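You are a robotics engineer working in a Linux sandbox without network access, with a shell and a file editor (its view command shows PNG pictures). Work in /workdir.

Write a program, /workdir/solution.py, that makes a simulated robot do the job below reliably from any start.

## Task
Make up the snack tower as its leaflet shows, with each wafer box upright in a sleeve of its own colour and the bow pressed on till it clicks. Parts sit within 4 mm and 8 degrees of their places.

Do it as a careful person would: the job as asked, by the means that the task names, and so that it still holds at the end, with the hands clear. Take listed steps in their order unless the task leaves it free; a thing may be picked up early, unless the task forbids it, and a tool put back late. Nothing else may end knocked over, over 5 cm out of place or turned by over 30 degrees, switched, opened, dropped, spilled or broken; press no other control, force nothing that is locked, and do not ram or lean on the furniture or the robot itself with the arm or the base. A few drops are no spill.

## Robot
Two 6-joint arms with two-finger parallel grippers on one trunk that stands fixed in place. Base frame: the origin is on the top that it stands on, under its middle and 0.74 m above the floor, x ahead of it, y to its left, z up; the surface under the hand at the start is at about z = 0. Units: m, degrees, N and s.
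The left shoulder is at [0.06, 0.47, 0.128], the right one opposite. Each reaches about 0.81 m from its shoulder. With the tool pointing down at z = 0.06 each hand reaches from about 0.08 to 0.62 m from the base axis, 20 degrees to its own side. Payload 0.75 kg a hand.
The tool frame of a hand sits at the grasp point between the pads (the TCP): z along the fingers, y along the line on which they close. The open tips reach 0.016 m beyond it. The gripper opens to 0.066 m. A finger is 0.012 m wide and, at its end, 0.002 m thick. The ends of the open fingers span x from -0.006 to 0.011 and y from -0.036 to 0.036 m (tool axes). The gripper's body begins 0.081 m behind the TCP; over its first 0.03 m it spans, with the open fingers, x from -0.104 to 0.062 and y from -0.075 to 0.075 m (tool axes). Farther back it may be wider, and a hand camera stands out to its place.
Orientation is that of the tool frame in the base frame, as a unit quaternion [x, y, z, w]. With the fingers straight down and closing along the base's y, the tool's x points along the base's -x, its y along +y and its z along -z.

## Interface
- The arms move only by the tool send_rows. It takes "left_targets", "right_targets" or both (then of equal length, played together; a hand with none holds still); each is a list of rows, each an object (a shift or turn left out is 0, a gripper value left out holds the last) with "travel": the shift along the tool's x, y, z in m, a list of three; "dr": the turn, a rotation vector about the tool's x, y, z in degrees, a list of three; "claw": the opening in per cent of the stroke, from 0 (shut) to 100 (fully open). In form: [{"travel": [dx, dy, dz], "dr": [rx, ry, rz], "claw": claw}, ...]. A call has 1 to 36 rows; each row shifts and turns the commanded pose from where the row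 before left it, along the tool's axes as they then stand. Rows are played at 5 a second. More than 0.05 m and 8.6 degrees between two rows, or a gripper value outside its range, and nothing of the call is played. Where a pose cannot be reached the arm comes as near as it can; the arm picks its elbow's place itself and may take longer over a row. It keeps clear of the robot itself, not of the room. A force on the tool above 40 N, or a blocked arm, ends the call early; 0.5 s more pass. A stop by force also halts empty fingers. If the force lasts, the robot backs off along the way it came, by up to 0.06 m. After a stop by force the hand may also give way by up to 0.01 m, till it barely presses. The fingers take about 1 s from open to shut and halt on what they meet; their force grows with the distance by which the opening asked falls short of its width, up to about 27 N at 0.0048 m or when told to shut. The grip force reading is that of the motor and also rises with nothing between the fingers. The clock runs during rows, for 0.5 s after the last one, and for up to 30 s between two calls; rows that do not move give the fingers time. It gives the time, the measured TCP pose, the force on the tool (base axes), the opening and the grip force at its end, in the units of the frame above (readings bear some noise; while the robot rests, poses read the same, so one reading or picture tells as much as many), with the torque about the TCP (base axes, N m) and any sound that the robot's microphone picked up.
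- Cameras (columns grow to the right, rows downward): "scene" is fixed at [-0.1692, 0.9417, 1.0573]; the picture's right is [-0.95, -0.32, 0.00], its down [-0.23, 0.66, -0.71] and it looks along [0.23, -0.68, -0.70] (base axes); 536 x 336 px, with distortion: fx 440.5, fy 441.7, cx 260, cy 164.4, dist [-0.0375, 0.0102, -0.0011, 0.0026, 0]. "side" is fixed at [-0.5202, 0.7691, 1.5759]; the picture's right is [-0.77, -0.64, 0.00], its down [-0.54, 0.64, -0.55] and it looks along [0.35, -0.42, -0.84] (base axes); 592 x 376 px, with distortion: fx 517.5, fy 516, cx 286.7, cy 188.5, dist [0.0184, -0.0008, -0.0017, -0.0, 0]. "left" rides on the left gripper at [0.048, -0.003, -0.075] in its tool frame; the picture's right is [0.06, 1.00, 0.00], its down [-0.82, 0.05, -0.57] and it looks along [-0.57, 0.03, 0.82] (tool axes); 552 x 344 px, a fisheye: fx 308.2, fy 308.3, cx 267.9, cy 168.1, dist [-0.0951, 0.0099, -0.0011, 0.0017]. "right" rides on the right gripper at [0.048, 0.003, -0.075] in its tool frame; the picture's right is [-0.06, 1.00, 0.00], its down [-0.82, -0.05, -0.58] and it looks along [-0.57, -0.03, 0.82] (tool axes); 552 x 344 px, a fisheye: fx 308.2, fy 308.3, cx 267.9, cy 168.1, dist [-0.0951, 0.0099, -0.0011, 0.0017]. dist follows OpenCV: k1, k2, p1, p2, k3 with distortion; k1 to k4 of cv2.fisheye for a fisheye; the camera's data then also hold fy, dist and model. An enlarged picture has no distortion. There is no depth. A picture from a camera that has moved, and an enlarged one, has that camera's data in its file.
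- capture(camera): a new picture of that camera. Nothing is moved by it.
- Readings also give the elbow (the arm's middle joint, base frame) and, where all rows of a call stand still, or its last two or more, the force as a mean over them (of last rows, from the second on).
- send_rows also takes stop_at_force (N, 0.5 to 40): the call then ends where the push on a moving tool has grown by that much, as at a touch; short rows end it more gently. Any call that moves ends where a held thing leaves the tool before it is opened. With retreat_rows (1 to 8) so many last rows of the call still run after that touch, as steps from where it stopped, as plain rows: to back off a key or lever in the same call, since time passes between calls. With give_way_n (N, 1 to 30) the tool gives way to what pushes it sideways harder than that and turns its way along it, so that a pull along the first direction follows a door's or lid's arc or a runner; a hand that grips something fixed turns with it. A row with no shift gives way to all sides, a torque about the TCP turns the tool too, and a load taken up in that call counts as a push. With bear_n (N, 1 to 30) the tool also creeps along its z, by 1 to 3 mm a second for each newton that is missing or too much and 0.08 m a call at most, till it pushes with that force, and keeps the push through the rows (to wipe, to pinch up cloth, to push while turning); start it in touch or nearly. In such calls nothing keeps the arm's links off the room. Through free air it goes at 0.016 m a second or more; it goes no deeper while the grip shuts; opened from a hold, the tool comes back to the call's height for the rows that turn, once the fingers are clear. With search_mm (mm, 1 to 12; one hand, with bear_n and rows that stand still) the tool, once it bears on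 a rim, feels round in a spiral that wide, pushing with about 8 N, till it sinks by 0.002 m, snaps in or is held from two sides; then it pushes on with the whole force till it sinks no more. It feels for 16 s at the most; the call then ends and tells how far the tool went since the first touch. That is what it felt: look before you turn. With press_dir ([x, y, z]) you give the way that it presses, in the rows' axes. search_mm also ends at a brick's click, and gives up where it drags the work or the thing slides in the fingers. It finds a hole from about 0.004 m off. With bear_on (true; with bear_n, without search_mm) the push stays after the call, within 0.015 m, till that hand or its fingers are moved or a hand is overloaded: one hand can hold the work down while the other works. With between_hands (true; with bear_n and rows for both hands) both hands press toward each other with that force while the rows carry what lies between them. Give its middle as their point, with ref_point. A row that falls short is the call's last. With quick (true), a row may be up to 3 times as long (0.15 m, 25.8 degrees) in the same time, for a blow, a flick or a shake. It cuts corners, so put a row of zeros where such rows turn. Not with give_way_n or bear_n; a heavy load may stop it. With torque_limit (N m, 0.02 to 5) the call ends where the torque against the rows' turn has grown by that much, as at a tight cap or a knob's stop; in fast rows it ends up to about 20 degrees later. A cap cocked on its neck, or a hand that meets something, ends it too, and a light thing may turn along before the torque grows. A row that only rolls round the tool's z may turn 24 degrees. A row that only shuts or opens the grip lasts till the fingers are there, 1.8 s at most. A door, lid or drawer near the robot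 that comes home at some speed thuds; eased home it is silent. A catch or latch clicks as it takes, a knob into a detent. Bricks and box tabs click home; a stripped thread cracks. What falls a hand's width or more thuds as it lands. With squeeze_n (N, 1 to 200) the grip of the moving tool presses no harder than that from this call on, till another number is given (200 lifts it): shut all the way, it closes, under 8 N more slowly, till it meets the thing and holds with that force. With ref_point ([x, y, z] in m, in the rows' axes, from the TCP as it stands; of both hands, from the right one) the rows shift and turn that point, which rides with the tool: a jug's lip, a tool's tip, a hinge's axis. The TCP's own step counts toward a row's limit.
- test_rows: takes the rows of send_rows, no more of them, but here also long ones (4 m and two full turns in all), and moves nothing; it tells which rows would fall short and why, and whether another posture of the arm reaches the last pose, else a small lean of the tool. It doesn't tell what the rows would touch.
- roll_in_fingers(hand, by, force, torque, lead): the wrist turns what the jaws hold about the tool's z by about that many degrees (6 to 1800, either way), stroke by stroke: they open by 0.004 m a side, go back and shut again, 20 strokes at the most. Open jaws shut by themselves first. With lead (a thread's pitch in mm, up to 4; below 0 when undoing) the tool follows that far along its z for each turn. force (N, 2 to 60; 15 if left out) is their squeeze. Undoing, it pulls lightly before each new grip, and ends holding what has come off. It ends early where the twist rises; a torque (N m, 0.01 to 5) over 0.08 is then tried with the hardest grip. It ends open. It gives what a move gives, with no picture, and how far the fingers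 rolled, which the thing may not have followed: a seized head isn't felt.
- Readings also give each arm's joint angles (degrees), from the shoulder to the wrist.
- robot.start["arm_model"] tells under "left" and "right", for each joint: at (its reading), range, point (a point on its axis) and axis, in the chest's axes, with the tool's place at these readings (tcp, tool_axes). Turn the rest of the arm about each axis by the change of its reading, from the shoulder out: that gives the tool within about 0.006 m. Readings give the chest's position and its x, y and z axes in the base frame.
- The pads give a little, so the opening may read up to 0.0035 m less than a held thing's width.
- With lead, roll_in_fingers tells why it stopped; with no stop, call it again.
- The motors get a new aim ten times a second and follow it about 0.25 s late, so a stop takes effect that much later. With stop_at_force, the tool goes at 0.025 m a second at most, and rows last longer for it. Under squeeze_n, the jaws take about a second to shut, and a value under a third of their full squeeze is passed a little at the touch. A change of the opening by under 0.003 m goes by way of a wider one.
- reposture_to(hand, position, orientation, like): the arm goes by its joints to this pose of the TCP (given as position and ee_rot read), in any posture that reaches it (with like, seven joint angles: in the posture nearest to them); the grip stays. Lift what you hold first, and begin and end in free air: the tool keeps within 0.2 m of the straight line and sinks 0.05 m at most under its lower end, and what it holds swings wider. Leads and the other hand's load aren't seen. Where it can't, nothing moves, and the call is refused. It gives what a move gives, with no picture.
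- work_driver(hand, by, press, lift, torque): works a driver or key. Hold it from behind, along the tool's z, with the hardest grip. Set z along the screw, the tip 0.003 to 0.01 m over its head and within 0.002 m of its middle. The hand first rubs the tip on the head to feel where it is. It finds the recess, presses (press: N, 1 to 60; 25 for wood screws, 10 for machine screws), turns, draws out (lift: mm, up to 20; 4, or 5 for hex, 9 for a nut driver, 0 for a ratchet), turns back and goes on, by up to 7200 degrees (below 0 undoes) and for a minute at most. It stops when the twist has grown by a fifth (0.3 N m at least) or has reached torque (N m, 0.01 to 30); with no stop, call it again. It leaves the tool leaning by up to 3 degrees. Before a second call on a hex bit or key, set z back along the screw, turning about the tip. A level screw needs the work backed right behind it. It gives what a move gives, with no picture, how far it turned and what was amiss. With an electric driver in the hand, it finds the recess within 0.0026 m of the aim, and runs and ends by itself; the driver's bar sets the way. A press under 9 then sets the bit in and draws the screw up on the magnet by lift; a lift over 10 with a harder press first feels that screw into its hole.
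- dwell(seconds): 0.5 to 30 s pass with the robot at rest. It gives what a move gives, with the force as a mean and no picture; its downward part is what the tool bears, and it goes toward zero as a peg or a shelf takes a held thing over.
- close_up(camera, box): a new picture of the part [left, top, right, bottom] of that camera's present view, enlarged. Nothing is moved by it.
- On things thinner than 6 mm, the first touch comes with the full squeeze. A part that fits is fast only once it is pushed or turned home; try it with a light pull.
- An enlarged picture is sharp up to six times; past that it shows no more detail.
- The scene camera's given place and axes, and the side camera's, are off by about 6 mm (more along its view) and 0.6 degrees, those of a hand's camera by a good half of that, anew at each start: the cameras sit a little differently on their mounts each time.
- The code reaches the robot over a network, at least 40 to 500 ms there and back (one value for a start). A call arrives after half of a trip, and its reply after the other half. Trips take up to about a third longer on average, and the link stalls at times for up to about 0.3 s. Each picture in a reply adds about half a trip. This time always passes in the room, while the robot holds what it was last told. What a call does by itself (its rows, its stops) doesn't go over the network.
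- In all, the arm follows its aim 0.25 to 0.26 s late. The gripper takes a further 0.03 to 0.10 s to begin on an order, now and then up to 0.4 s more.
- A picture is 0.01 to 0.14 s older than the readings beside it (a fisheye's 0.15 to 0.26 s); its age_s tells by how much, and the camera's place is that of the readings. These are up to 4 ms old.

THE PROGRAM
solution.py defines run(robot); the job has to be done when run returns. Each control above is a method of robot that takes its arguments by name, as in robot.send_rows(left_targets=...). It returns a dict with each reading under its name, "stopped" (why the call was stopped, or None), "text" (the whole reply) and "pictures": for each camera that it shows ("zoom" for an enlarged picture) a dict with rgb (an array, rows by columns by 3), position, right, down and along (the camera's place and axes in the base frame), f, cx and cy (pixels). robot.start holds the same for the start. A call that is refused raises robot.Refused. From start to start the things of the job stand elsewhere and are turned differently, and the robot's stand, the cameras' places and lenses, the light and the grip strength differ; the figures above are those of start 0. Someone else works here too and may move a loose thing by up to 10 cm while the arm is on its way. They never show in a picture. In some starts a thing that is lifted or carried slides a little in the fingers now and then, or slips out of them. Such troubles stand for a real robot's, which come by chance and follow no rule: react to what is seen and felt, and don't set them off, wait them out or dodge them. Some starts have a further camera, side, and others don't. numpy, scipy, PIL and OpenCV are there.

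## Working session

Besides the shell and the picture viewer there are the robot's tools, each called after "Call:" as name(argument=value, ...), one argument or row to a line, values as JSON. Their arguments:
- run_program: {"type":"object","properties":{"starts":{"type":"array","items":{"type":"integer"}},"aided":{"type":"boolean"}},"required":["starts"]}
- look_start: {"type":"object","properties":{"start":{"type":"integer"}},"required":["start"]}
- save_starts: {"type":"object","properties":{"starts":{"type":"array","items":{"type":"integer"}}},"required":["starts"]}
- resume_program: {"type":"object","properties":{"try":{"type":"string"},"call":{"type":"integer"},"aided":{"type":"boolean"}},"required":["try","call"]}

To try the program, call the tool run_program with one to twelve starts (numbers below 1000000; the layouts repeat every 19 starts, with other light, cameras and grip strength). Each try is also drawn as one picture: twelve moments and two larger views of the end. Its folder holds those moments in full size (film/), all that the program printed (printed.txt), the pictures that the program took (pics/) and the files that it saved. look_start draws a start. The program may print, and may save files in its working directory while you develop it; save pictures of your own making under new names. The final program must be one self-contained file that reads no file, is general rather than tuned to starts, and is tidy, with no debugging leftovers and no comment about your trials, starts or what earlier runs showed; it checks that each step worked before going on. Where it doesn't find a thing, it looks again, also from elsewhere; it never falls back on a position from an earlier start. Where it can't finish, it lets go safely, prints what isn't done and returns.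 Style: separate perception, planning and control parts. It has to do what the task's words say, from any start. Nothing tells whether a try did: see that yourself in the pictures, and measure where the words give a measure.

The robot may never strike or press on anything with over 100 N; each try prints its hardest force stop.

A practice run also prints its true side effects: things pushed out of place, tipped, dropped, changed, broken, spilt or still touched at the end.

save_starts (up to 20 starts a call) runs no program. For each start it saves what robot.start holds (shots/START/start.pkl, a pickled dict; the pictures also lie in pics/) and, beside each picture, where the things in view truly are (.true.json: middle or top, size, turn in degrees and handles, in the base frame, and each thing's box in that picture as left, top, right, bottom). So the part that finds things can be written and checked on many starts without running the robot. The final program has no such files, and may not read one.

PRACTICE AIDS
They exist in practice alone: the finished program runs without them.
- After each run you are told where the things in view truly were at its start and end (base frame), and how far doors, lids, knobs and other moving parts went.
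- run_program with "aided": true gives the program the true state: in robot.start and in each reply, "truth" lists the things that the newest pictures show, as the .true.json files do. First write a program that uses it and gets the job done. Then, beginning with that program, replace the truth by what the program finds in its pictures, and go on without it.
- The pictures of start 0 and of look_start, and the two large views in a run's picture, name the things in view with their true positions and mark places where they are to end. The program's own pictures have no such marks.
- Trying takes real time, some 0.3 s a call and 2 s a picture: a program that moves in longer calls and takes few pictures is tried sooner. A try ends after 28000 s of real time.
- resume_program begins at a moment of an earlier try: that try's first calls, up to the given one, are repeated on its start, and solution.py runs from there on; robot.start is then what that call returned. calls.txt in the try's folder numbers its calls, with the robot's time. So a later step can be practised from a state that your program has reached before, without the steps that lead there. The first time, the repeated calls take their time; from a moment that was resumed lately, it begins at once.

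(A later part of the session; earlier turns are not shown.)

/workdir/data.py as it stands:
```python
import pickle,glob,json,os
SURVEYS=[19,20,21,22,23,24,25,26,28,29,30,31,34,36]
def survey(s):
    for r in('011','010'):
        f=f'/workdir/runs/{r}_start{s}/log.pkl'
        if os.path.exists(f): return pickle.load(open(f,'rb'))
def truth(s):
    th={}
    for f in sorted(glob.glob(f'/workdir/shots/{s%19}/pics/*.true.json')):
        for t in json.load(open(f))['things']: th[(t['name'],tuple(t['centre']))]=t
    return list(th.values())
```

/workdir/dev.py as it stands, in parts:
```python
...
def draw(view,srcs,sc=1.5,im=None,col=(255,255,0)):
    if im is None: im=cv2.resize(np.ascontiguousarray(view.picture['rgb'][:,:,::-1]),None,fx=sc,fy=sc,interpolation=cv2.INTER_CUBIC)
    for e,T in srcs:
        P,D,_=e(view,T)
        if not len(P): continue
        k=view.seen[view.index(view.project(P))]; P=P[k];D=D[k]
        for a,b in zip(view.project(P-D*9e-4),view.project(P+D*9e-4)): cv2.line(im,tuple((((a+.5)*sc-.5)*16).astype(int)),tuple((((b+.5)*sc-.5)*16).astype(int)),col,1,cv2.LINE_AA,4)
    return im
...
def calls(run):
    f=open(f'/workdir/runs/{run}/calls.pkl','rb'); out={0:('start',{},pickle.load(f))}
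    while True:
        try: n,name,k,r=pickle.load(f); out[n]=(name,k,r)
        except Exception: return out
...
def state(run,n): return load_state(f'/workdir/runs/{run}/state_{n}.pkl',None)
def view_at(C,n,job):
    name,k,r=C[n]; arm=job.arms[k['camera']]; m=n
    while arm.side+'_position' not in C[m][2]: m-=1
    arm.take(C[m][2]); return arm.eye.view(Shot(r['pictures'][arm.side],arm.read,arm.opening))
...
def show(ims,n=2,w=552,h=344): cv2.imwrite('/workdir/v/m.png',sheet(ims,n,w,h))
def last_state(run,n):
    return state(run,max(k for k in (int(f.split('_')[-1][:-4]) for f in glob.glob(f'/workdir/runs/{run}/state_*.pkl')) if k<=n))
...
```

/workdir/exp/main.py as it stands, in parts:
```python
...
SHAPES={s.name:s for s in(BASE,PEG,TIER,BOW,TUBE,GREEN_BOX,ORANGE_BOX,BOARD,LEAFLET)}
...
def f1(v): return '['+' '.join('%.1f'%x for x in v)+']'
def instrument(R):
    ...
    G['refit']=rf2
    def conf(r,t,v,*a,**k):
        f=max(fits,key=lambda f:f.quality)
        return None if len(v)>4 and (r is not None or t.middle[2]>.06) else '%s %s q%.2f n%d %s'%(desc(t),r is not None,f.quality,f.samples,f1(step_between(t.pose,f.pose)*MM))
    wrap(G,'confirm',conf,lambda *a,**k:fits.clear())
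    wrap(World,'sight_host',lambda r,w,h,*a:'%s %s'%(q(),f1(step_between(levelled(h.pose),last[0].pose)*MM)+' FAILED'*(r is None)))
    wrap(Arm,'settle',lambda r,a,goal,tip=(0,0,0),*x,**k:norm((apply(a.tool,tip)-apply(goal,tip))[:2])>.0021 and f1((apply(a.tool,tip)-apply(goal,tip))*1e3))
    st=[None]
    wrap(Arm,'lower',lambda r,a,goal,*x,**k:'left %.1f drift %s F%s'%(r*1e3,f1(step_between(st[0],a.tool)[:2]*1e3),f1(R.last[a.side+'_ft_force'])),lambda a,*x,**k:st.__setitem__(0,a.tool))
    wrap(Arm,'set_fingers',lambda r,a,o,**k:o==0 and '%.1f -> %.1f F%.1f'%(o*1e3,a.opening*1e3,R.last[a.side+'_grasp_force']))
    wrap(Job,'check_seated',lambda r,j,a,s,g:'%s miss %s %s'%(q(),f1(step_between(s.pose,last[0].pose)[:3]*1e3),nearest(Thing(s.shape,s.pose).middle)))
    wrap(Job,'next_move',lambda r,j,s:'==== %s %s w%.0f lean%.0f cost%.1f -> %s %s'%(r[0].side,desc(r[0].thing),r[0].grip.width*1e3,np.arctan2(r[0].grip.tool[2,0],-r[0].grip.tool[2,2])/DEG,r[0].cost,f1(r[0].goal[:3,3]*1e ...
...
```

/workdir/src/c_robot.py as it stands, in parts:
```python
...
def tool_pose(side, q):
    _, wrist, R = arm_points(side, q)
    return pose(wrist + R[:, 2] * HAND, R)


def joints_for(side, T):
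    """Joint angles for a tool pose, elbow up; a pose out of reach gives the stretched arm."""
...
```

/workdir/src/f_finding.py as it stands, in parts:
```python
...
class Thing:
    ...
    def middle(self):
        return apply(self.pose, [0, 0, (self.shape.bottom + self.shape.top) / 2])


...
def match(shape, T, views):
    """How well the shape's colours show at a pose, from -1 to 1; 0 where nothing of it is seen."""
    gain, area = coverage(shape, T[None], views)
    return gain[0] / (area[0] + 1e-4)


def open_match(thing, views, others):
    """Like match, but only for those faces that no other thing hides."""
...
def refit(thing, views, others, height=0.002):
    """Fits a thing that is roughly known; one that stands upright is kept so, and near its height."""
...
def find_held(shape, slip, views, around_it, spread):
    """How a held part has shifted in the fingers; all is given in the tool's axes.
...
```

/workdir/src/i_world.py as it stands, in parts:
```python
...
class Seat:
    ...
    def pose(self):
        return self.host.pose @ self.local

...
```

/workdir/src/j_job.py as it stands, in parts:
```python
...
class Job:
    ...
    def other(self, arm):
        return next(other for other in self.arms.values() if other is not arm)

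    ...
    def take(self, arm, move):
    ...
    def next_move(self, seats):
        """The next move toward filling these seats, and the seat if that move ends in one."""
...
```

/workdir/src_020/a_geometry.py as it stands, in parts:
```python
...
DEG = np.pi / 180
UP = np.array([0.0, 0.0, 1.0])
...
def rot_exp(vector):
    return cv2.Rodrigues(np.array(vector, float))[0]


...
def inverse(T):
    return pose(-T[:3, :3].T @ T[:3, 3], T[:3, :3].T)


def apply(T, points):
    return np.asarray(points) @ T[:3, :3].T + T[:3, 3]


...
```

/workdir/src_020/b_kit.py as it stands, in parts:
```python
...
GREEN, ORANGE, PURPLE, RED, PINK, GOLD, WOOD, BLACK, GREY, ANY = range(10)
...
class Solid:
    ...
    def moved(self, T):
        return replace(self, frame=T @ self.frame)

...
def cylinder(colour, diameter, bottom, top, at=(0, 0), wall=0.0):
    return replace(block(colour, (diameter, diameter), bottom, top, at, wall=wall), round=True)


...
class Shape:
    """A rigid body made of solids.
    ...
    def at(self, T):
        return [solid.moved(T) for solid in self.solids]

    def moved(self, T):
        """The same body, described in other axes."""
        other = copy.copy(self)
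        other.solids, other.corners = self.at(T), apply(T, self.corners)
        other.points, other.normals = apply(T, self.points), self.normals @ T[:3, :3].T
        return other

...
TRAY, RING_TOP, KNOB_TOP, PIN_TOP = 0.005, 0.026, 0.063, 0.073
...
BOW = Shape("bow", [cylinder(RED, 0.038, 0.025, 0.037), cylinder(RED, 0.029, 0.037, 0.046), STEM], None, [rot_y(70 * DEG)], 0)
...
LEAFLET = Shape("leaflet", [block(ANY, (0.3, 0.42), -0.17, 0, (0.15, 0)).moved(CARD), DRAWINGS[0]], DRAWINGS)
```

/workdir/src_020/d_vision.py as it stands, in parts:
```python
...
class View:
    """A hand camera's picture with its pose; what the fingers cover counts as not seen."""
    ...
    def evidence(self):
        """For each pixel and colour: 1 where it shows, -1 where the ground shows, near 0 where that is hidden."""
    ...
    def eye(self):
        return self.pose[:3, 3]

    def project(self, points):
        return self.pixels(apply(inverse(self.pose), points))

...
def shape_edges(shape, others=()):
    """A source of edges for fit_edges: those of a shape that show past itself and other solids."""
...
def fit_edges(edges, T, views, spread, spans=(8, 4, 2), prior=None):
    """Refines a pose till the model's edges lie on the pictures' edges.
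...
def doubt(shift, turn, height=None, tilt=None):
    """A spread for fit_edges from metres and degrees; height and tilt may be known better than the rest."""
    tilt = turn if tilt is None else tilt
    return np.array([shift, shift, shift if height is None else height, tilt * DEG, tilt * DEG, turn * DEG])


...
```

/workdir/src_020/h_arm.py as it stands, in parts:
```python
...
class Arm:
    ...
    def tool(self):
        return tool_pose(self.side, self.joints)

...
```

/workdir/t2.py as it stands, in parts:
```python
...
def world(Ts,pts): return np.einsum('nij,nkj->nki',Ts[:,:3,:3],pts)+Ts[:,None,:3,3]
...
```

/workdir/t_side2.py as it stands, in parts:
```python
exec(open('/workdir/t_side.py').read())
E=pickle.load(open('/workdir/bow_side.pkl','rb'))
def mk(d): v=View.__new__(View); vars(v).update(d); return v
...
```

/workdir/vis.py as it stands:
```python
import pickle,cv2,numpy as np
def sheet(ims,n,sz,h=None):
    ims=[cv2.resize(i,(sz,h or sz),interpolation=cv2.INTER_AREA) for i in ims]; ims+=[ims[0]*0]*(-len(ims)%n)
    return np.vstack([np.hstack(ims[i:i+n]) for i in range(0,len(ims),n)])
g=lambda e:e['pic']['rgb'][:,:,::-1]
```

View /workdir/v/m.png

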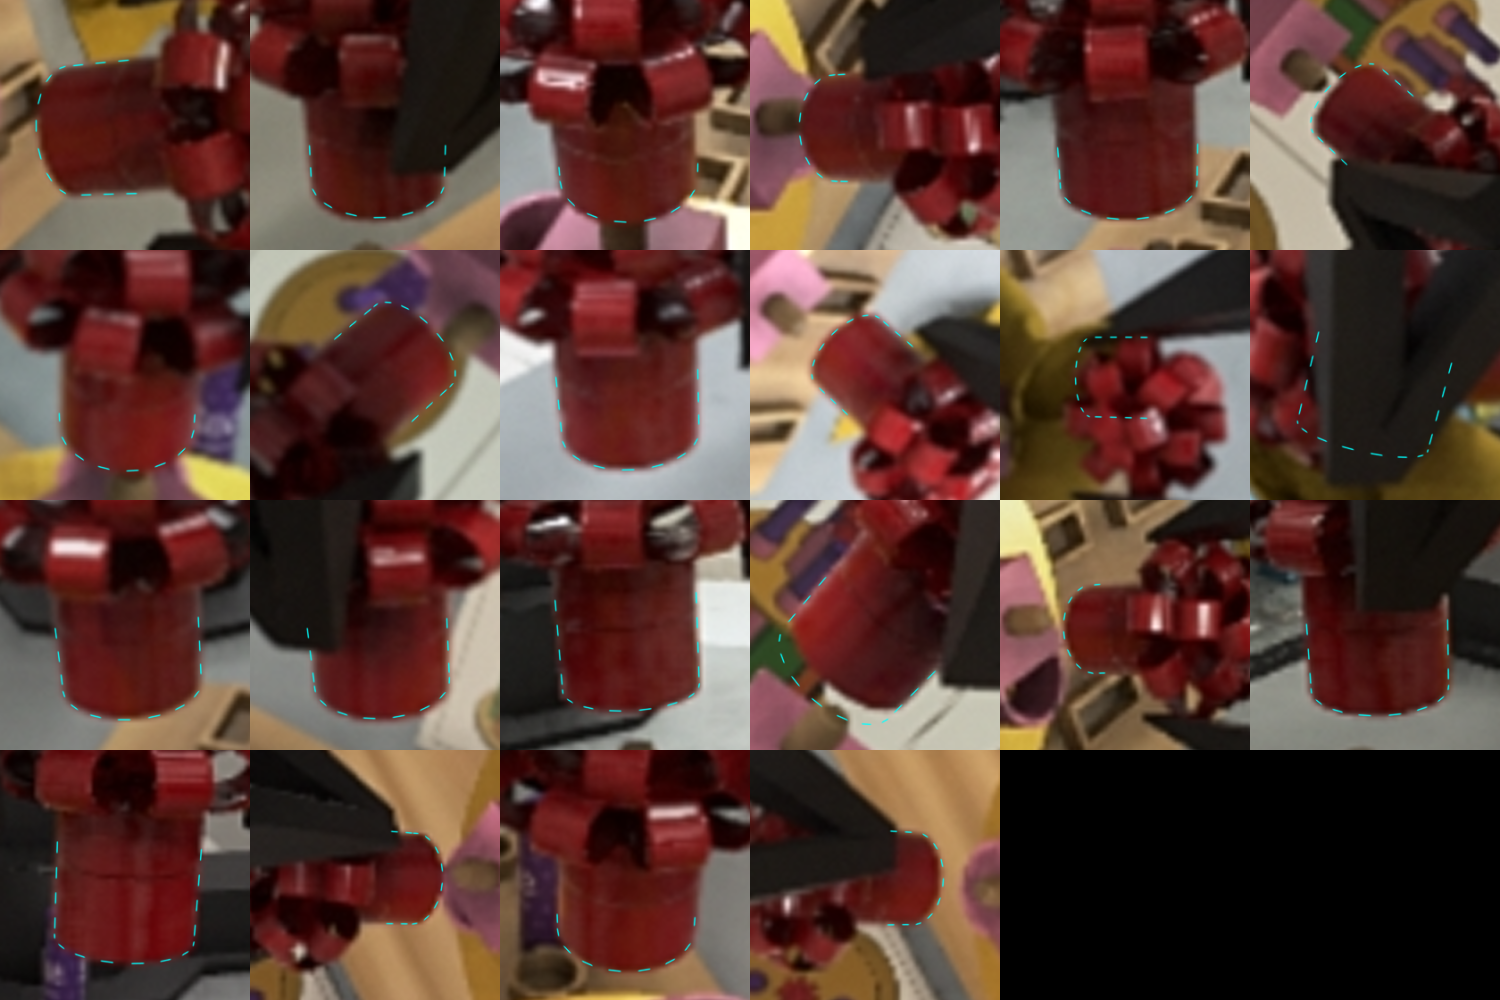

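```bash
cd /workdir && export OMP_NUM_THREADS=1 OPENBLAS_NUM_THREADS=1 && cat > /tmp/t.py <<'EOF'
exec(open('/workdir/t_side.py').read())
E=pickle.load(open('/workdir/bow_side.pkl','rb'))
def mk(d): v=View.__new__(View); vars(v).update(d); return v
for e in E:
    if e['ns'][0]==593: continue
    vs=[mk(d) for d in e['views']]; P=inverse(e['planned']); shape=BOW.moved(P); inward=inverse(e['tool'])
    tower=[s.moved(inward) for n,T in e['tower'] for s in SHAPES[n].at(T)]
    RIBBON_GRAIN=.0013
    f0=find_held(shape,e['slip'],vs,tower,doubt(.003,2))
    RIBBON_GRAIN=0
    stem=Shape('stem',[cylinder(RED,.0215,0,.025)]).moved(P)
    def edges(view,T): return shape_edges(stem,[cylinder(RED,.042,.021,.04).moved(T@P)]+tower)(view,T)
    f=fit_edges(edges,f0.pose,vs,doubt(.004,3),(12,8,4,2),e['slip'])
    C=calls(e['run']); job=last_state(e['run'],e['ns'][0]); obs=C[e['ns'][0]][1]['camera']; arm=job.other(job.arms[obs])
    pin=apply(e['host'],UP*KNOB_TOP); end=int(e['lowers'][0].split()[0][1:])
    out=[]
    for n in range(end-4,end+1):
        r=C[n][2]; arm.take(r); out.append('%s %.1f F%.0f'%(f1((apply(arm.tool@f.pose@P,[0,0,0])-pin)*1e3),arm.opening*1e3,r[arm.side+'_ft_force'][2]))
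    print(e['run'][4:],' | '.join(out),'tilt',f1((arm.tool@f.pose@P)[:2,2]/DEG))
EOF
python3 /tmp/t.py
```

```text
start51 [1.1 0.4 13.4] 37.1 F4 | [1.0 -0.0 10.6] 37.1 F4 | [1.0 0.3 7.4] 37.1 F5 | [1.9 0.7 5.3] 37.1 F3 | [0.4 0.5 1.4] 37.1 F4 tilt [-0.4 0.2]
start58 [0.8 -0.5 9.2] 40.4 F3 | [0.4 -0.3 4.5] 40.4 F4 | [0.9 -0.6 1.5] 40.4 F3 | [0.8 0.3 0.9] 40.4 F4 | [0.4 -1.0 -0.3] 40.4 F8 tilt [1.8 0.8]
start59 [1.2 -0.5 16.7] 38.1 F-7 | [1.6 -0.8 14.6] 38.1 F4 | [1.9 -1.4 10.4] 38.1 F3 | [1.4 -0.7 1.7] 38.1 F4 | [1.8 -1.7 -0.2] 38.1 F3 tilt [3.0 -3.7]
start60 [0.5 0.8 8.7] 40.6 F4 | [0.4 0.7 4.8] 40.6 F3 | [0.5 0.7 1.3] 40.6 F5 | [0.3 0.7 0.6] 40.6 F6 | [1.2 1.1 -0.6] 40.1 F12 tilt [2.0 -1.6]
start68 [-1.1 2.9 17.1] 38.7 F-3 | [-1.4 3.4 12.2] 38.7 F11 | [-0.8 3.9 8.3] 37.5 F7 | [-0.7 3.8 8.2] 37.5 F11 | [1.2 4.6 -2.8] 36.1 F1 tilt [-1.8 2.7]
start71 [-0.9 -0.9 13.0] 38.9 F4 | [-0.9 -0.8 8.2] 38.9 F4 | [-0.8 -1.0 5.6] 38.9 F4 | [-0.9 -0.7 1.9] 38.9 F5 | [0.2 -1.1 1.5] 38.8 F5 tilt [-0.5 -1.8]
start40 [1.6 -0.0 9.9] 38.4 F5 | [1.9 -0.8 7.8] 38.4 F4 | [1.8 -0.9 2.1] 38.4 F4 | [1.9 -1.5 -1.2] 38.4 F5 | [1.7 -1.8 -1.4] 38.4 F5 tilt [-1.0 -4.0]
start52 [-0.3 0.4 10.8] 39.6 F5 | [-0.5 1.0 5.2] 39.6 F4 | [-0.2 0.6 1.2] 39.6 F4 | [-0.4 0.6 0.4] 39.6 F5 | [-0.3 0.7 -0.4] 39.3 F8 tilt [-0.3 -0.8]
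start54 [-1.0 0.6 15.3] 38.2 F5 | [-0.7 0.6 11.5] 38.2 F5 | [-0.9 0.2 9.6] 38.2 F4 | [-0.8 0.3 5.5] 38.2 F3 | [-0.3 0.9 2.6] 38.2 F5 tilt [5.1 -0.2]
start55 [-0.2 2.0 13.6] 38.8 F4 | [-0.6 0.8 9.5] 38.8 F5 | [0.5 1.7 7.3] 38.8 F4 | [-0.6 1.1 1.3] 38.8 F4 | [-0.3 1.6 1.1] 38.8 F2 tilt [1.9 -1.2]
```

```bash
cd /workdir && cat > ins_stats.py <<'EOF'
import glob,sys,re
from collections import defaultdict
S=defaultdict(list)
for pat in sys.argv[1:]:
  for path in sorted(glob.glob(f'/workdir/runs/{pat}*/log.txt')):
    L=open(path).read().split('\n')
    for i,l in enumerate(L):
        if 'next_move' in l and l.endswith('seat'):
            rest=[]
            for m in L[i+1:]:
                if 'next_move' in m or 'take_stock' in m or not m: break
                rest.append(m)
            name=l.split('====')[1].split()[1][:2]; name='box' if name in('gr','or') else name
            k=[j for j,m in enumerate(rest) if 'set_fingers' in m]
            if not k: continue
            lows=[m for m in rest[k[0]:] if ' lower ' in m]
            ok=any('check_seated' in m or 'snap' in m for m in rest)
            S[name].append((len(lows),ok,path.split('/')[-2][4:].replace('start',''),l.split()[0]))
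for k,v in S.items():
    print(k,len(v),'first try',sum(n==1 and ok for n,ok,*_ in v),'others',[(n,'ok' if ok else 'X',r,c) for n,ok,r,c in v if not(n==1 and ok)])
EOF
python3 ins_stats.py 020 021; awk -F'[# ]' '$2>=545 && $2<700' runs/021_start51/log.txt | cut -c1-200 | grep -v review_tower
```

```text
box 71 first try 56 others [(3, 'ok', '39', '#170'), (3, 'ok', '39', '#403'), (3, 'ok', '40', '#132'), (2, 'ok', '40', '#179'), (2, 'ok', '49', '#93'), (2, 'ok', '49', '#155'), (2, 'ok', '54', '#98'), (9, 'X', '54', '#173'), (2, 'ok', '51', '#97'), (5, 'ok', '51', '#338'), (4, 'ok', '58', '#70'), (2, 'ok', '59', '#137'), (4, 'X', '59', '#301'), (2, 'ok', '68', '#93'), (2, 'ok', '71', '#166')]
up 10 first try 10 others []
bo 11 first try 6 others [(2, 'ok', '40', '#374'), (2, 'ok', '54', '#469'), (2, 'ok', '55', '#395'), (4, 'X', '68', '#394'), (2, 'X', '68', '#578')]
tu 42 first try 32 others [(1, 'X', '40', '#407'), (5, 'X', '40', '#580'), (2, 'ok', '54', '#618'), (2, 'X', '51', '#554'), (2, 'X', '51', '#640'), (2, 'X', '51', '#761'), (2, 'X', '51', '#846'), (2, 'X', '51', '#935'), (2, 'ok', '60', '#435'), (2, 'X', '71', '#532')]
#550 t943 c175 lower left 0.0 drift [-0.6 0.5] F[0.3 0.6 3.3]
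#551 t943 c176 find_held q0.34 n22 [0.7 -0.4 -1.8 -1.3 1.1 0.2] from [0.5 -0.3 -1.8 -1.5 0.3 0.2]
#554 t947 c176 sight_host q0.63 n145 [-0.5 -1.0 0.2 -0.1 -0.5 -0.9]
#554 t947 c176 check_seated q0.62 n40 miss [-0.6 0.0 -0.8] 
#554 t947 c177 next_move ==== right tu[27.1 -306.1 38.0] w22 lean-17 cost1.7 -> [258.2 49.4 162.3] seat
#557 t953 c178 confirm tu[27.1 -306.1 38.0] True q0.71 n39 [1.1 -0.1 -3.7 -0.3 0.0 -0.1]
#561 t958 c178 lower left -0.4 drift [-1.5 -0.2] F[0.3 0.8 3.4]
#563 t960 c178 set_fingers 0.0 -> 21.1 F15.5
#565 t962 c178 find_held q0.78 n32 [-0.1 -0.3 -1.1 -1.5 -0.1 0.4] from [0.5 0.0 0.4 0.0 0.2 0.0]
#567 t969 c180 sight_host q0.65 n35 [1.5 0.3 1.1 0.4 -0.3 -0.2]
#567 t969 c180 find_held q0.55 n33 [0.1 -0.4 -0.8 -1.4 -0.1 0.4] from [-0.1 -0.3 -1.1 -1.5 -0.1 0.4]
#569 t972 c181 sight_host q0.80 n20 [0.9 -0.2 0.1 -0.0 -0.0 0.0] FAILED
#569 t972 c181 find_held q0.55 n13 [0.4 -0.3 -1.0 -1.4 -0.1 0.4] from [0.1 -0.4 -0.8 -1.4 -0.1 0.4]
#572 t981 c183 sight_host q0.61 n148 [0.7 -1.7 2.7 -0.5 0.3 0.5]
#574 t990 c187 sight_host q0.66 n154 [-1.1 0.9 -3.0 -0.1 -0.3 0.4]
#574 t990 c187 find_held q0.54 n83 [1.3 -1.3 -0.8 -2.0 0.5 0.6] from [0.4 -0.3 -1.0 -1.4 -0.1 0.4]
#586 t1003 c188 lower left -1.3 drift [0.7 -0.0] F[5.5 12.4 2.3]
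#587 t1003 c188 find_held q0.00 n0 [-0.3 -1.0 -0.7 -2.0 0.5 0.6] from [-0.3 -1.0 -0.7 -2.0 0.5 0.6]
#587 t1003 c188 PRINT Trying again: the tube does not show in the fingers. 
#598 t1024 c191 lower left -3.2 drift [-1.4 2.1] F[0.7 -3.5 25.9]
#640 t1124 c216 take_stock base [270.6 2.6 10.0] -121.9; tu[164.4 -373.4 38.0] tu[23.2 -300.0 38.0] missing [0, 0, 0, 0, 0] filled 111111110110
#640 t1124 c218 next_move ==== right tu[23.2 -300.0 38.0] w22 lean-17 cost2.1 -> [259.3 49.1 162.8] seat
#643 t1143 c219 confirm tu[23.2 -300.0 38.0] True q0.77 n43 [0.3 -5.8 -3.5 -0.3 0.1 -0.0]
#647 t1148 c219 lower left -0.4 drift [-0.3 0.6] F[-0.3 -0.3 2.8]
#648 t1150 c219 set_fingers 0.0 -> 21.0 F16.3
#650 t1151 c219 find_held q0.79 n30 [-1.4 -0.0 -2.3 0.5 -0.4 -0.2] from [-0.7 0.0 -1.2 0.0 0.1 0.0]
#652 t1158 c220 sight_host q0.69 n44 [1.0 0.2 1.0 0.5 -0.3 -1.0]
#652 t1158 c220 find_held q0.61 n31 [-1.4 -0.0 -1.7 0.5 -0.3 -0.2] from [-1.4 -0.0 -2.3 0.5 -0.4 -0.2]
#654 t1162 c221 sight_host q0.88 n22 [0.5 0.5 0.1 0.0 -0.0 -0.0] FAILED
#654 t1162 c221 find_held q0.54 n16 [-1.1 -0.0 -2.8 0.5 -0.4 -0.2] from [-1.4 -0.0 -1.7 0.5 -0.3 -0.2]
#657 t1170 c224 sight_host q0.68 n174 [0.6 0.1 1.4 -0.4 -0.4 0.4]
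#659 t1182 c229 sight_host q0.57 n169 [0.4 3.0 -3.8 0.2 -0.4 -0.2]
#659 t1182 c229 find_held q0.49 n88 [0.5 -0.1 -3.2 0.6 0.1 -0.2] from [-1.1 -0.0 -2.8 0.5 -0.4 -0.2]
#673 t1196 c229 lower left -1.5 drift [0.8 -0.8] F[5.9 12.1 5.4]
#674 t1196 c230 find_held q0.00 n0 [-1.6 0.2 -2.7 0.6 0.1 -0.2] from [-1.6 0.2 -2.7 0.6 0.1 -0.2]
#674 t1196 c230 PRINT Trying again: the tube does not show in the fingers. 
#685 t1219 c232 lower left -3.3 drift [0.4 1.9] F[1.1 -4.9 26.0]
```

```bash
cd /workdir && export OMP_NUM_THREADS=1 OPENBLAS_NUM_THREADS=1 && awk -F'[# ]' '$2>=555 && $2<572' runs/021_start71/log.txt | cut -c1-200;  awk -F'[# ]' '$2>=436 && $2<447' runs/021_start71/log.txt | cut -c1-200; awk -F'[# ]' '$2>=66 && $2<70' runs/021_start71/log.txt | cut -c1-200;  grep -B3 "does not show where" runs/021_start60/log.txt | cut -c1-200; python3 - <<'EOF'
exec(open('/workdir/dev.py').read())
ims=[]
for run,ns in (('021_start51',[569,587]),('021_start71',[570,69,445]),('021_start60',[368,481])):
    C=calls(run); ims+=[C[k][2]['pictures'][C[k][1]['camera']]['rgb'][:,:,::-1] for k in ns]
show(ims,3,500,312)
EOF
```

```text
#556 t1111 c233 sight_host q0.49 n170 [-1.3 0.5 5.1 -0.4 -0.3 0.6]
#558 t1120 c237 sight_host q0.53 n175 [-1.1 -0.6 7.3 -0.4 -0.3 0.5]
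#558 t1120 c237 find_held q0.55 n75 [-0.8 -1.4 4.7 0.2 0.2 -0.0] from [-1.2 -0.3 -0.4 -0.4 -0.0 0.2]
#569 t1132 c237 lower left -1.1 drift [-1.1 0.0] F[1.4 3.2 1.6]
#570 t1132 c238 find_held q0.00 n0 [-1.4 0.5 -0.3 0.2 0.2 -0.0] from [-1.4 0.5 -0.3 0.2 0.2 -0.0]
#570 t1132 c238 PRINT Trying again: the tube does not show in the fingers. 
#437 t809 c155 sight_host q0.58 n91 [-0.3 0.5 0.5 0.1 -0.1 -0.5]
#437 t809 c155 check_seated q0.59 n43 miss [0.0 0.4 -2.0] 
#442 t822 c159 confirm tu[127.4 -350.8 11.3]L True q0.65 n102 [-0.3 -0.8 -1.1 -0.3 -0.0 -0.2]
#442 t822 c159 print_balance -0.48
#442 t822 c162 next_move ==== right tu[127.1 -351.6 11.1]L w22 lean90 cost3.5 -> [216.2 -385.4 11.0] ground
#445 t833 c163 confirm tu[127.1 -351.6 11.1]L False q0.04 n27 [-0.9 -0.9 -0.1 0.6 0.0 -0.3]
#445 t833 c163 PRINT Trying again: the tube does not show where it was. 
#66 t149 c25 calibrate ['[0.2 -0.7 -0.0 -1.1 -0.4 -2.4]', '[0.3 -0.1 0.0 -1.8 0.8 0.5]']
#66 t149 c30 review_tower q0.53 n3031 
#66 t149 c54 take_stock base [223.2 14.1 8.4] -90.3; gr[44.9 153.4 47.5] gr[395.9 57.2 56.5] gr[148.3 141.8 56.5] or[304.5 269.0 56.5] or[385.1 331.7 56.5] or[397.0 182.6 56.5] tu[151.0 -375.6 38.0] t
#66 t149 c54 next_move ==== left gr[148.3 141.8 56.5] w44 lean0 cost0.8 -> [287.4 13.8 64.1] seat
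#69 t185 c55 confirm gr[148.3 141.8 56.5] False q0.41 n62 [2.4 2.0 -1.9 0.1 -0.1 0.5]
#69 t185 c55 PRINT Trying again: the green box does not show where it was. 
#362 t667 c122 lower left 2.2 drift [0.5 -0.0] F[3.3 8.0 11.8]
#365 t676 c126 next_move ==== right tu[439.3 -130.8 47.0] w22 lean0 cost0.6 -> [309.1 -71.1 157.7] seat
#368 t687 c127 confirm tu[439.3 -130.8 47.0] False q0.44 n49 [-0.9 -0.2 0.7 0.3 -0.0 -0.1]
#368 t687 c127 PRINT Trying again: the tube does not show where it was. 
--
#477 t875 c167 check_seated q0.61 n40 miss [0.5 -0.5 -1.3] 
#477 t875 c168 next_move ==== right tu[438.6 -130.1 47.0] w22 lean-9 cost0.7 -> [305.9 -67.7 163.4] seat
#481 t887 c169 confirm tu[438.6 -130.1 47.0] False q0.44 n49 [-0.9 -0.6 0.1 0.1 0.7 0.0]
#481 t887 c169 PRINT Trying again: the tube does not show where it was. 
```

View /workdir/v/m.png

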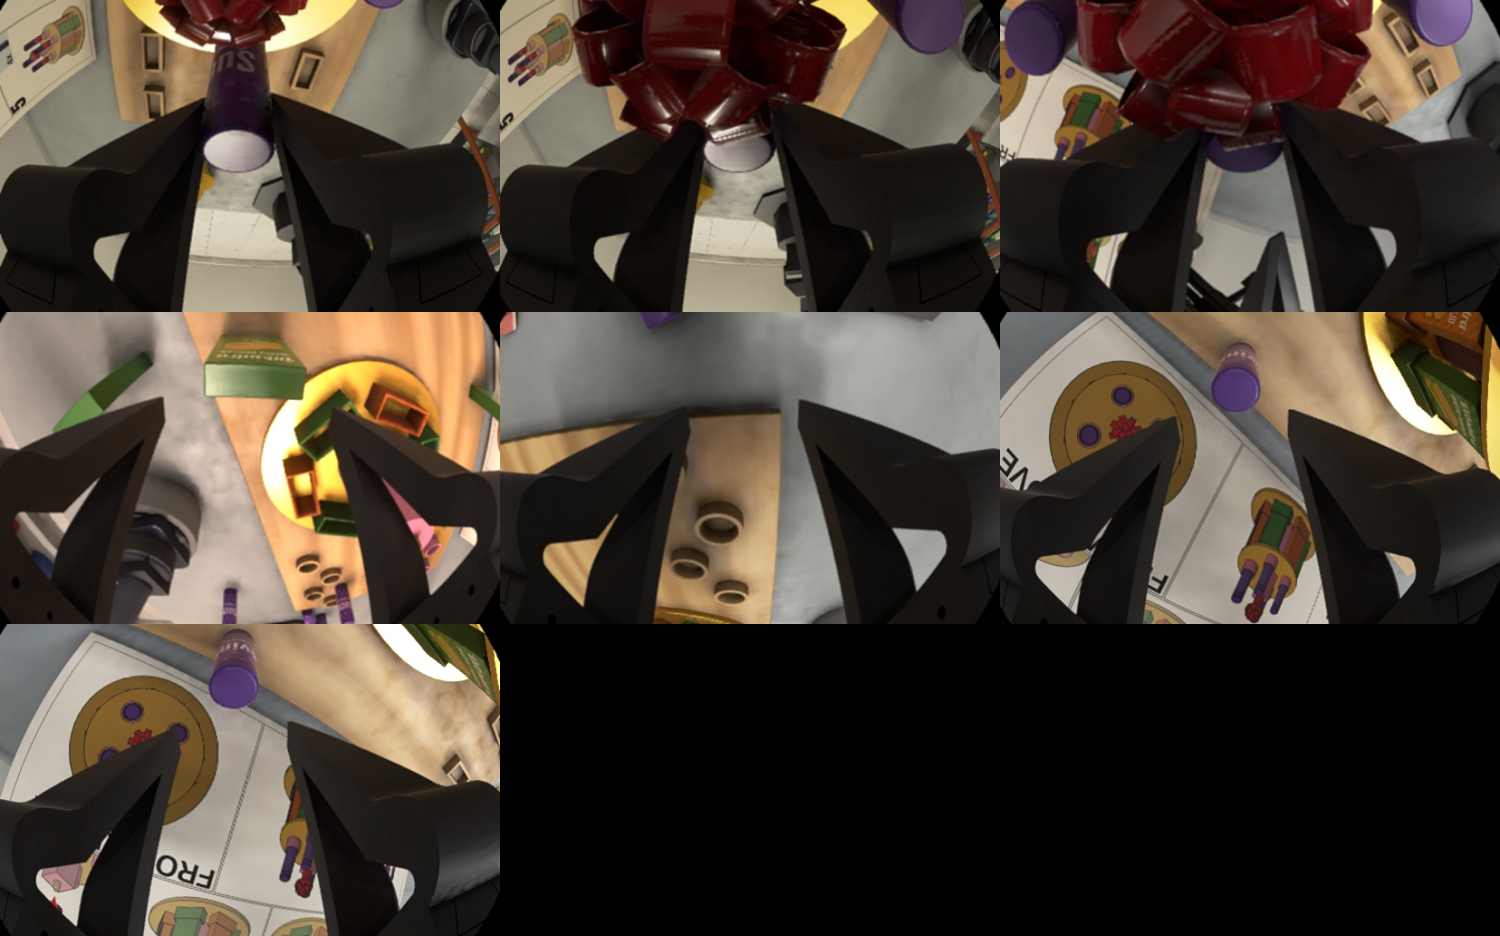

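```bash
cd /workdir && export OMP_NUM_THREADS=1 OPENBLAS_NUM_THREADS=1 && cat > /tmp/t.py <<'EOF'
exec(open('/workdir/dev.py').read())
ims=[]
for run,n0,n in (('021_start71',66,69),('021_start60',365,368),('021_start60',477,481)):
    C=calls(run); job=state(run,n0); move,seat=job.next_move(job.world.open_seats); v=view_at(C,n,job)
    others=[t for t in job.world.things if t is not move.thing]; th=replace(move.thing,pose=move.start)
    fit=refit(th,[v],others); seen=replace(th,pose=fit.pose)
    print(run,fit.quality,'open',open_match(seen,[v],others),'alone',open_match(seen,[v],[]),'match',match(seen.shape,seen.pose,[v]),[ (o.shape.name,round(open_match(seen,[v],[o]),2)) for o in others if abs(open_match(seen,[v],[o])-open_match(seen,[v],[]))>.02])
    ims+=[draw(v,[(shape_edges(th.shape),fit.pose),(shape_edges(LEAFLET),job.world.leaflet.pose)],1),cv2.cvtColor(np.uint8(127+127*np.float32(v.evidence[...,th.shape.colour])),cv2.COLOR_GRAY2BGR)]
    u=v.project(seen.middle[None]+[[0,0,.03]])[0].astype(int); rgb=np.float32(v.picture['rgb']*job.arms[move.side].eye.gains/255)
    print(cv2.cvtColor(rgb[u[1]-12:u[1]+24:4,u[0]:u[0]+1],cv2.COLOR_RGB2HSV)[:,0].T)
show(ims,2,552,344)
EOF
python3 /tmp/t.py
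```

```text
021_start71 0.41017048720212673 open 0.29232500111768905 alone 0.29232500111768905 match 0.21352403663561123 []
[[ 69.38  78.28 104.27 104.45 102.08 101.6  101.61 102.62 102.12]
 [  0.49   0.5    0.29   0.28   0.3    0.29   0.28   0.27   0.26]
 [  0.38   0.38   0.5    0.55   0.51   0.51   0.53   0.53   0.54]]
021_start60 0.4404599971837972 open 0.2270179383352193 alone 0.2270179383352193 match 0.1332171704207785 []
[[268.85 268.82 270.04 268.25 269.45 268.8  269.38 270.   270.64]
 [  0.48   0.49   0.48   0.47   0.47   0.47   0.48   0.47   0.46]
 [  0.42   0.42   0.42   0.42   0.42   0.42   0.41   0.41   0.41]]
021_start60 0.5270576949869678 open 0.38549571202715577 alone 0.38549571202715577 match 0.27797881096058186 []
[[269.52 271.08 270.   271.15 271.18 269.56 270.11 270.68 269.6 ]
 [  0.46   0.51   0.49   0.49   0.5    0.49   0.5    0.49   0.49]
 [  0.43   0.41   0.42   0.41   0.43   0.44   0.44   0.44   0.44]]
```

View /workdir/v/m.png

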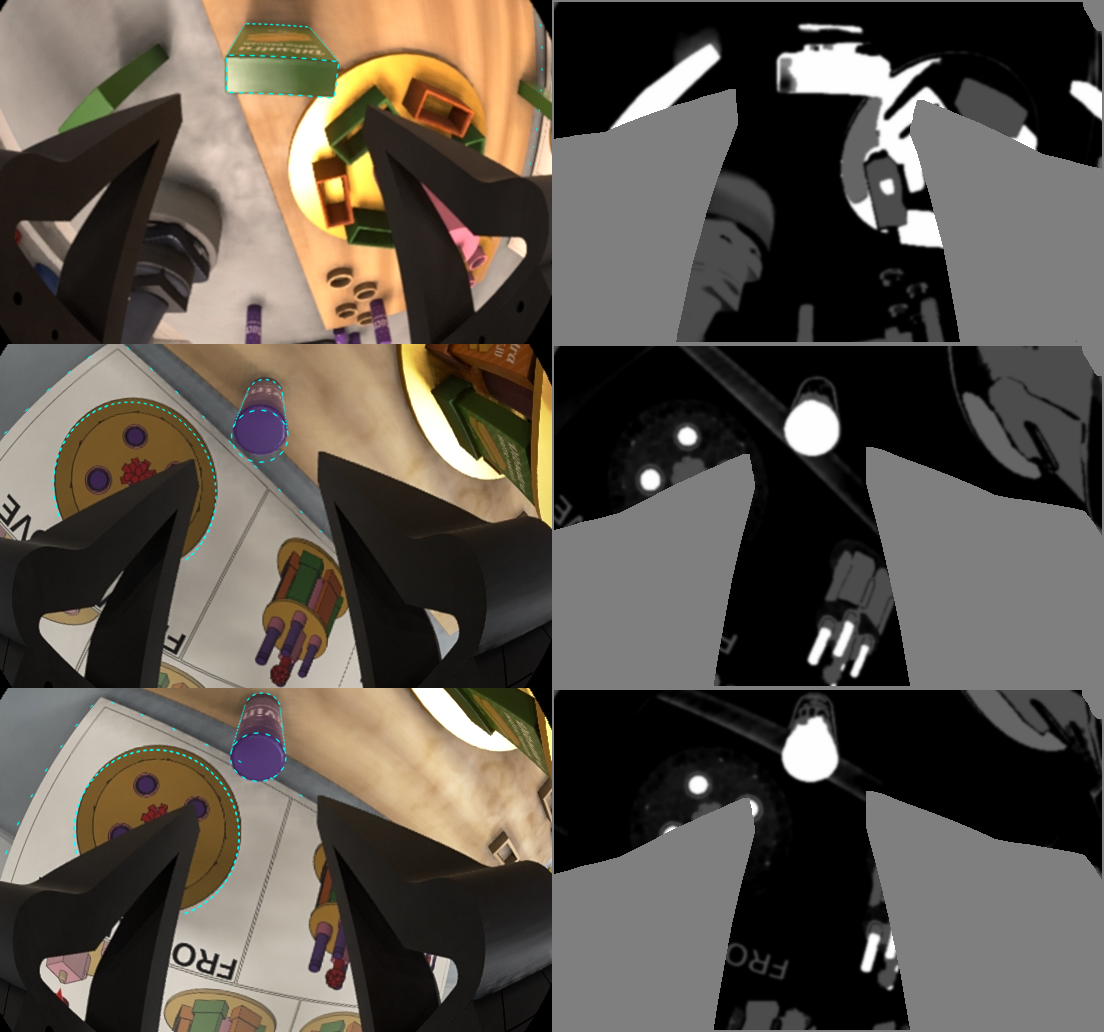

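```bash
cd /workdir && export OMP_NUM_THREADS=1 OPENBLAS_NUM_THREADS=1 && cat > t_aim.py <<'EOF'
exec(open('/workdir/dev.py').read())
def trace(run,side):
    """(n, aim joints, read joints, rows) for every send_rows of that side"""
    C=calls(run); job=last_state(run,10**6); arm=job.arms[side]; arm.take(C[0][2]); T=tool_pose(side,arm.read); out=[]
    for n in sorted(C):
        name,k,r=C[n]
        if name=='reposture_to' and k['hand']==side:
            T=pose(k['position'],Rotation.from_quat(k['orientation']).as_matrix()); arm.take(r)
        elif name=='send_rows' and side+'_targets' in k:
            for row in k[side+'_targets']: T=T@pose(row['travel'],rot_exp(np.radians(row.get('dr',[0,0,0]))))
            arm.take(r); out.append((n,joints_for(side,T),arm.read.copy(),len(k[side+'_targets']),r['time_s']))
            if r['stopped']: T=tool_pose(side,arm.read)
    return out
if __name__=='__main__':
    run,side,a,b=sys.argv[1],sys.argv[2],int(sys.argv[3]),int(sys.argv[4])
    tr=[t for t in trace(run,side) if a<=t[0]<=b]; q0=tr[0][2]
    print(f1(q0/DEG))
    for n,aim,read,rows,t in tr: print(n,rows,'aim',np.round((aim-q0)/DEG,2),'read',np.round((read-q0)/DEG,2),f1((tool_pose(side,read)-tool_pose(side,q0))[:3,3]*1e3))
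EOF
python3 t_aim.py 021_start68 left 414 425;  python3 t_aim.py 021_start68 left 440 451; awk -F'[# ]' '$2>=301 && $2<353' runs/021_start59/log.txt | cut -c1-200; awk -F'[# ]' '$2>=338 && $2<400' runs/021_start51/log.txt | cut -c1-200
```

```text
[-72.4 21.7 60.6 -1.3 85.0 -0.9]
414 3 aim [ 0.11 -1.75 -1.55 -0.09  0.69 -0.08] read [0. 0. 0. 0. 0. 0.] [0.0 0.0 0.0]
415 2 aim [ 0.27 -0.73 -2.88 -0.42  1.53 -0.08] read [ 0.09 -0.04 -0.81 -0.3   0.66  0.  ] [-0.3 0.0 4.7]
416 2 aim [ 0.39 -0.77 -2.88 -0.39  0.88 -0.08] read [ 0.21 -0.06 -0.84 -0.29  0.44  0.1 ] [1.0 -0.3 5.2]
417 2 aim [ 0.45 -0.79 -2.88 -0.38  1.15  0.02] read [ 0.22 -0.09 -0.87 -0.29  0.12  0.1 ] [1.4 -1.4 5.9]
418 2 aim [ 0.51  0.28 -2.22 -0.38  1.44  0.02] read [ 0.3  -0.06 -0.48 -0.3   0.2   0.  ] [1.7 0.0 3.2]
419 2 aim [ 0.43 -0.77 -2.88 -0.39  1.56 -0.08] read [ 0.28 -0.08 -0.27 -0.21  0.32  0.  ] [1.5 1.0 2.1]
420 2 aim [ 0.53  0.3  -2.88 -0.29  1.62 -0.08] read [ 0.28 -0.09 -0.26 -0.21  0.33  0.  ] [1.5 1.1 2.1]
421 2 aim [ 0.56  0.34 -2.88 -0.29  1.68 -0.08] read [ 0.3  -0.1  -0.28 -0.2   0.32  0.  ] [1.7 1.1 2.3]
422 2 aim [ 0.46 -0.77 -0.1  -0.29  0.02 -0.08] read [ 0.29 -0.53  1.35 -0.2  -1.    0.  ] [1.4 1.7 -2.6]
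423 2 aim [ 0.45  0.05  0.8  -0.29 -0.77 -0.08] read [ 0.37 -0.56  2.13 -0.21 -1.6   0.  ] [2.0 2.1 -6.5]
424 2 aim [ 0.53 -1.23  1.68 -0.3  -1.55 -0.08] read [ 0.37 -0.9   2.73 -0.21 -2.23  0.  ] [2.0 2.2 -6.6]
425 2 aim [ 0.53 -0.14  2.53 -0.3  -2.32 -0.08] read [ 0.51 -0.44  4.01  0.   -3.22  0.  ] [4.0 2.5 -17.6]
[-73.3 29.4 48.9 3.4 96.0 -1.0]
440 4 aim [-0.11  0.94 -3.45  0.1   1.78  0.02] read [0. 0. 0. 0. 0. 0.] [0.0 0.0 0.0]
441 2 aim [-0.2   1.11 -3.45 -0.07  1.78 -0.08] read [-0.18  0.12 -0.19  0.01  0.1  -0.2 ] [-1.4 -0.8 -0.1]
442 2 aim [-0.08  1.11 -3.45 -0.06  1.78 -0.28] read [-0.18  0.21 -0.2   0.01  0.09 -0.2 ] [-1.4 -1.0 -0.8]
443 2 aim [-0.08  1.11 -3.45 -0.06  1.78 -0.28] read [-0.19  0.23 -0.27  0.    0.11 -0.2 ] [-1.4 -1.1 -0.7]
444 2 aim [-0.09  1.11 -3.45 -0.06  1.78 -0.28] read [-0.18  0.24 -0.28  0.01  0.1  -0.2 ] [-1.3 -1.2 -0.6]
445 2 aim [-0.08  1.11 -3.45 -0.06  1.78 -0.28] read [-0.18  0.26 -0.35  0.    0.12 -0.2 ] [-1.3 -1.3 -0.5]
446 2 aim [-0.08  1.11 -3.45 -0.06  1.78 -0.28] read [-0.18  0.29 -0.39  0.01  0.12 -0.2 ] [-1.2 -1.4 -0.5]
447 2 aim [-0.08  1.11 -3.45 -0.06  1.78 -0.28] read [-0.18  0.29 -0.39  0.01  0.12 -0.2 ] [-1.2 -1.4 -0.5]
448 2 aim [-0.08 -1.41 -0.   -0.06 -0.03 -0.28] read [-0.15 -0.24  1.77  0.02 -1.01 -0.2 ] [-1.6 0.8 -7.2]
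449 2 aim [-0.05 -0.74  0.42 -0.05 -0.91 -0.28] read [-0.15 -0.48  2.34  0.02 -2.17 -0.2 ] [-0.9 -1.3 -7.8]
450 2 aim [-0.05 -0.98  2.15 -0.05 -1.77 -0.28] read [-0.01 -0.96  3.45  0.03 -2.88 -0.2 ] [-0.0 0.2 -9.4]
451 2 aim [ 0.09 -0.05  3.17 -0.03 -2.62 -0.28] read [-0.05 -1.02  4.84  0.22 -3.85 -0.2 ] [0.2 0.7 -16.1]
#301 t532 c94 next_move ==== right or[145.8 -0.4 47.4] w16 lean-4 cost0.9 -> [395.5 -61.7 64.8] seat
#305 t546 c96 confirm or[145.8 -0.4 47.4] True q0.69 n68 [5.5 0.1 -0.7 0.1 -0.0 5.8]
#310 t552 c96 lower left -0.2 drift [-0.0 -0.3] F[-0.2 2.6 3.0]
#311 t554 c96 set_fingers 0.0 -> 15.2 F10.3
#313 t556 c96 find_held q0.82 n49 [0.2 0.2 -2.0 1.0 0.1 -0.3] from [0.1 0.0 -1.0 0.0 0.0 0.0]
#315 t561 c97 sight_host q0.62 n184 [0.2 -1.2 -1.3 -0.0 -0.0 -0.0]
#315 t561 c97 find_held q0.76 n35 [0.5 0.3 -2.0 1.0 -0.5 -0.3] from [0.2 0.2 -2.0 1.0 0.1 -0.3]
#317 t564 c98 sight_host q0.55 n150 [-0.3 -0.5 -0.2 0.0 0.0 -0.2]
#317 t564 c98 find_held q0.72 n20 [0.4 0.3 -2.0 1.0 -0.9 -0.3] from [0.5 0.3 -2.0 1.0 -0.5 -0.3]
#323 t570 c98 lower left 24.2 drift [2.8 1.0] F[6.9 8.3 13.1]
#325 t572 c98 sight_host q0.50 n140 [0.0 -0.0 1.3 -0.0 -0.0 0.1]
#325 t572 c98 find_held q0.64 n19 [-0.8 0.2 -1.8 1.0 -0.0 -0.2] from [0.4 0.3 -2.0 1.0 -0.9 -0.3]
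#334 t582 c98 lower left 19.9 drift [2.5 0.9] F[3.6 4.3 8.3]
#336 t583 c99 sight_host q0.48 n137 [-0.0 -0.4 -0.3 -0.2 0.0 -0.2]
#336 t583 c99 find_held q0.63 n19 [-1.8 0.1 -1.6 1.1 0.7 -0.2] from [-0.8 0.2 -1.8 1.0 -0.0 -0.2]
#345 t593 c99 lower left 18.2 drift [2.6 2.0] F[7.1 8.4 12.7]
#347 t595 c99 sight_host q0.43 n134 [0.1 0.0 0.2 -0.1 0.0 0.1]
#347 t595 c100 find_held q0.65 n21 [-6.4 0.1 -2.1 1.0 16.3 -0.4] from [-1.8 0.1 -1.6 1.1 0.7 -0.2]
#350 t602 c102 sight_host q0.51 n145 [-1.1 1.4 -1.3 -0.1 0.1 0.0]
#352 t607 c104 sight_host q0.51 n150 [-0.6 1.9 0.3 -0.3 0.0 -0.1]
#352 t607 c105 find_held q0.27 n97 [-5.0 0.8 -7.3 0.1 15.4 -0.3] from [-6.4 0.1 -2.1 1.0 16.3 -0.4]
#352 t607 c105 PRINT Trying again: the tower base and the orange box do not show from the side. 
#338 t601 c124 next_move ==== left or[221.9 374.1 47.6] w16 lean11 cost1.6 -> [270.6 -60.3 66.5] seat
#341 t605 c125 confirm or[221.9 374.1 47.6] True q0.85 n66 [-1.7 3.9 -0.8 0.1 0.0 -2.0]
#346 t610 c125 lower left -0.2 drift [0.1 -0.2] F[0.0 0.2 3.0]
#349 t614 c125 set_fingers 0.0 -> 15.3 F10.7
#351 t616 c125 find_held q0.85 n50 [-0.8 0.0 -0.5 -0.2 -0.1 0.2] from [-0.4 0.0 -0.1 0.0 -0.1 0.0]
#353 t623 c126 sight_host q0.75 n185 [2.1 0.3 -1.9 -0.1 -0.3 -0.2]
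#353 t623 c126 find_held q0.73 n47 [-1.1 0.0 -0.4 -0.1 0.2 0.2] from [-0.8 0.0 -0.5 -0.2 -0.1 0.2]
#355 t626 c127 sight_host q0.47 n135 [0.1 0.8 0.1 -0.3 -0.2 -0.1]
#355 t626 c127 find_held q0.75 n22 [-1.0 0.0 -0.5 -0.1 0.3 0.2] from [-1.1 0.0 -0.4 -0.1 0.2 0.2]
#363 t634 c127 settle [-0.5 3.0 -0.9]
#364 t634 c128 sight_host q0.52 n150 [0.7 0.2 0.7 -0.4 -0.5 0.2]
#364 t634 c128 find_held q0.61 n19 [-0.9 -0.1 -0.7 -0.1 0.7 0.1] from [-1.0 0.0 -0.5 -0.1 0.3 0.2]
#372 t642 c128 settle [-4.4 1.9 -3.9]
#374 t644 c128 lower left 25.9 drift [-0.7 1.5] F[-4.1 12.0 -1.8]
#376 t645 c128 sight_host q0.53 n125 [-0.5 -0.3 -0.0 -0.4 -0.4 -0.1]
#376 t645 c128 find_held q0.61 n22 [-0.9 0.1 -0.8 -0.0 1.2 0.0] from [-0.9 -0.1 -0.7 -0.1 0.7 0.1]
#384 t654 c129 lower left 24.8 drift [-0.6 0.6] F[-0.7 -2.2 10.2]
#386 t655 c129 sight_host q0.49 n161 [-0.2 -0.0 -0.3 -0.4 -0.4 0.1]
#386 t655 c129 find_held q0.54 n18 [-1.1 0.5 -1.1 0.1 1.0 -0.1] from [-0.9 0.1 -0.8 -0.0 1.2 0.0]
#389 t665 c132 sight_host q0.64 n219 [-0.0 2.0 1.8 0.6 -0.3 -0.6]
#391 t675 c137 sight_host q0.63 n186 [0.1 -0.3 -0.6 0.1 -0.6 -0.4]
#391 t675 c137 find_held q0.57 n72 [0.3 0.0 -2.2 1.3 0.5 -0.1] from [-1.1 0.5 -1.1 0.1 1.0 -0.1]
#396 t681 c137 lower left 26.6 drift [-0.3 1.8] F[1.1 -6.1 9.7]
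#398 t682 c137 sight_host q0.52 n154 [0.4 2.5 1.8 -0.4 -0.4 -0.0]
#398 t682 c138 find_held q0.18 n16 [-1.0 2.4 -1.2 1.3 0.5 -0.1] from [-0.3 2.5 -1.0 1.3 0.5 -0.1]
```

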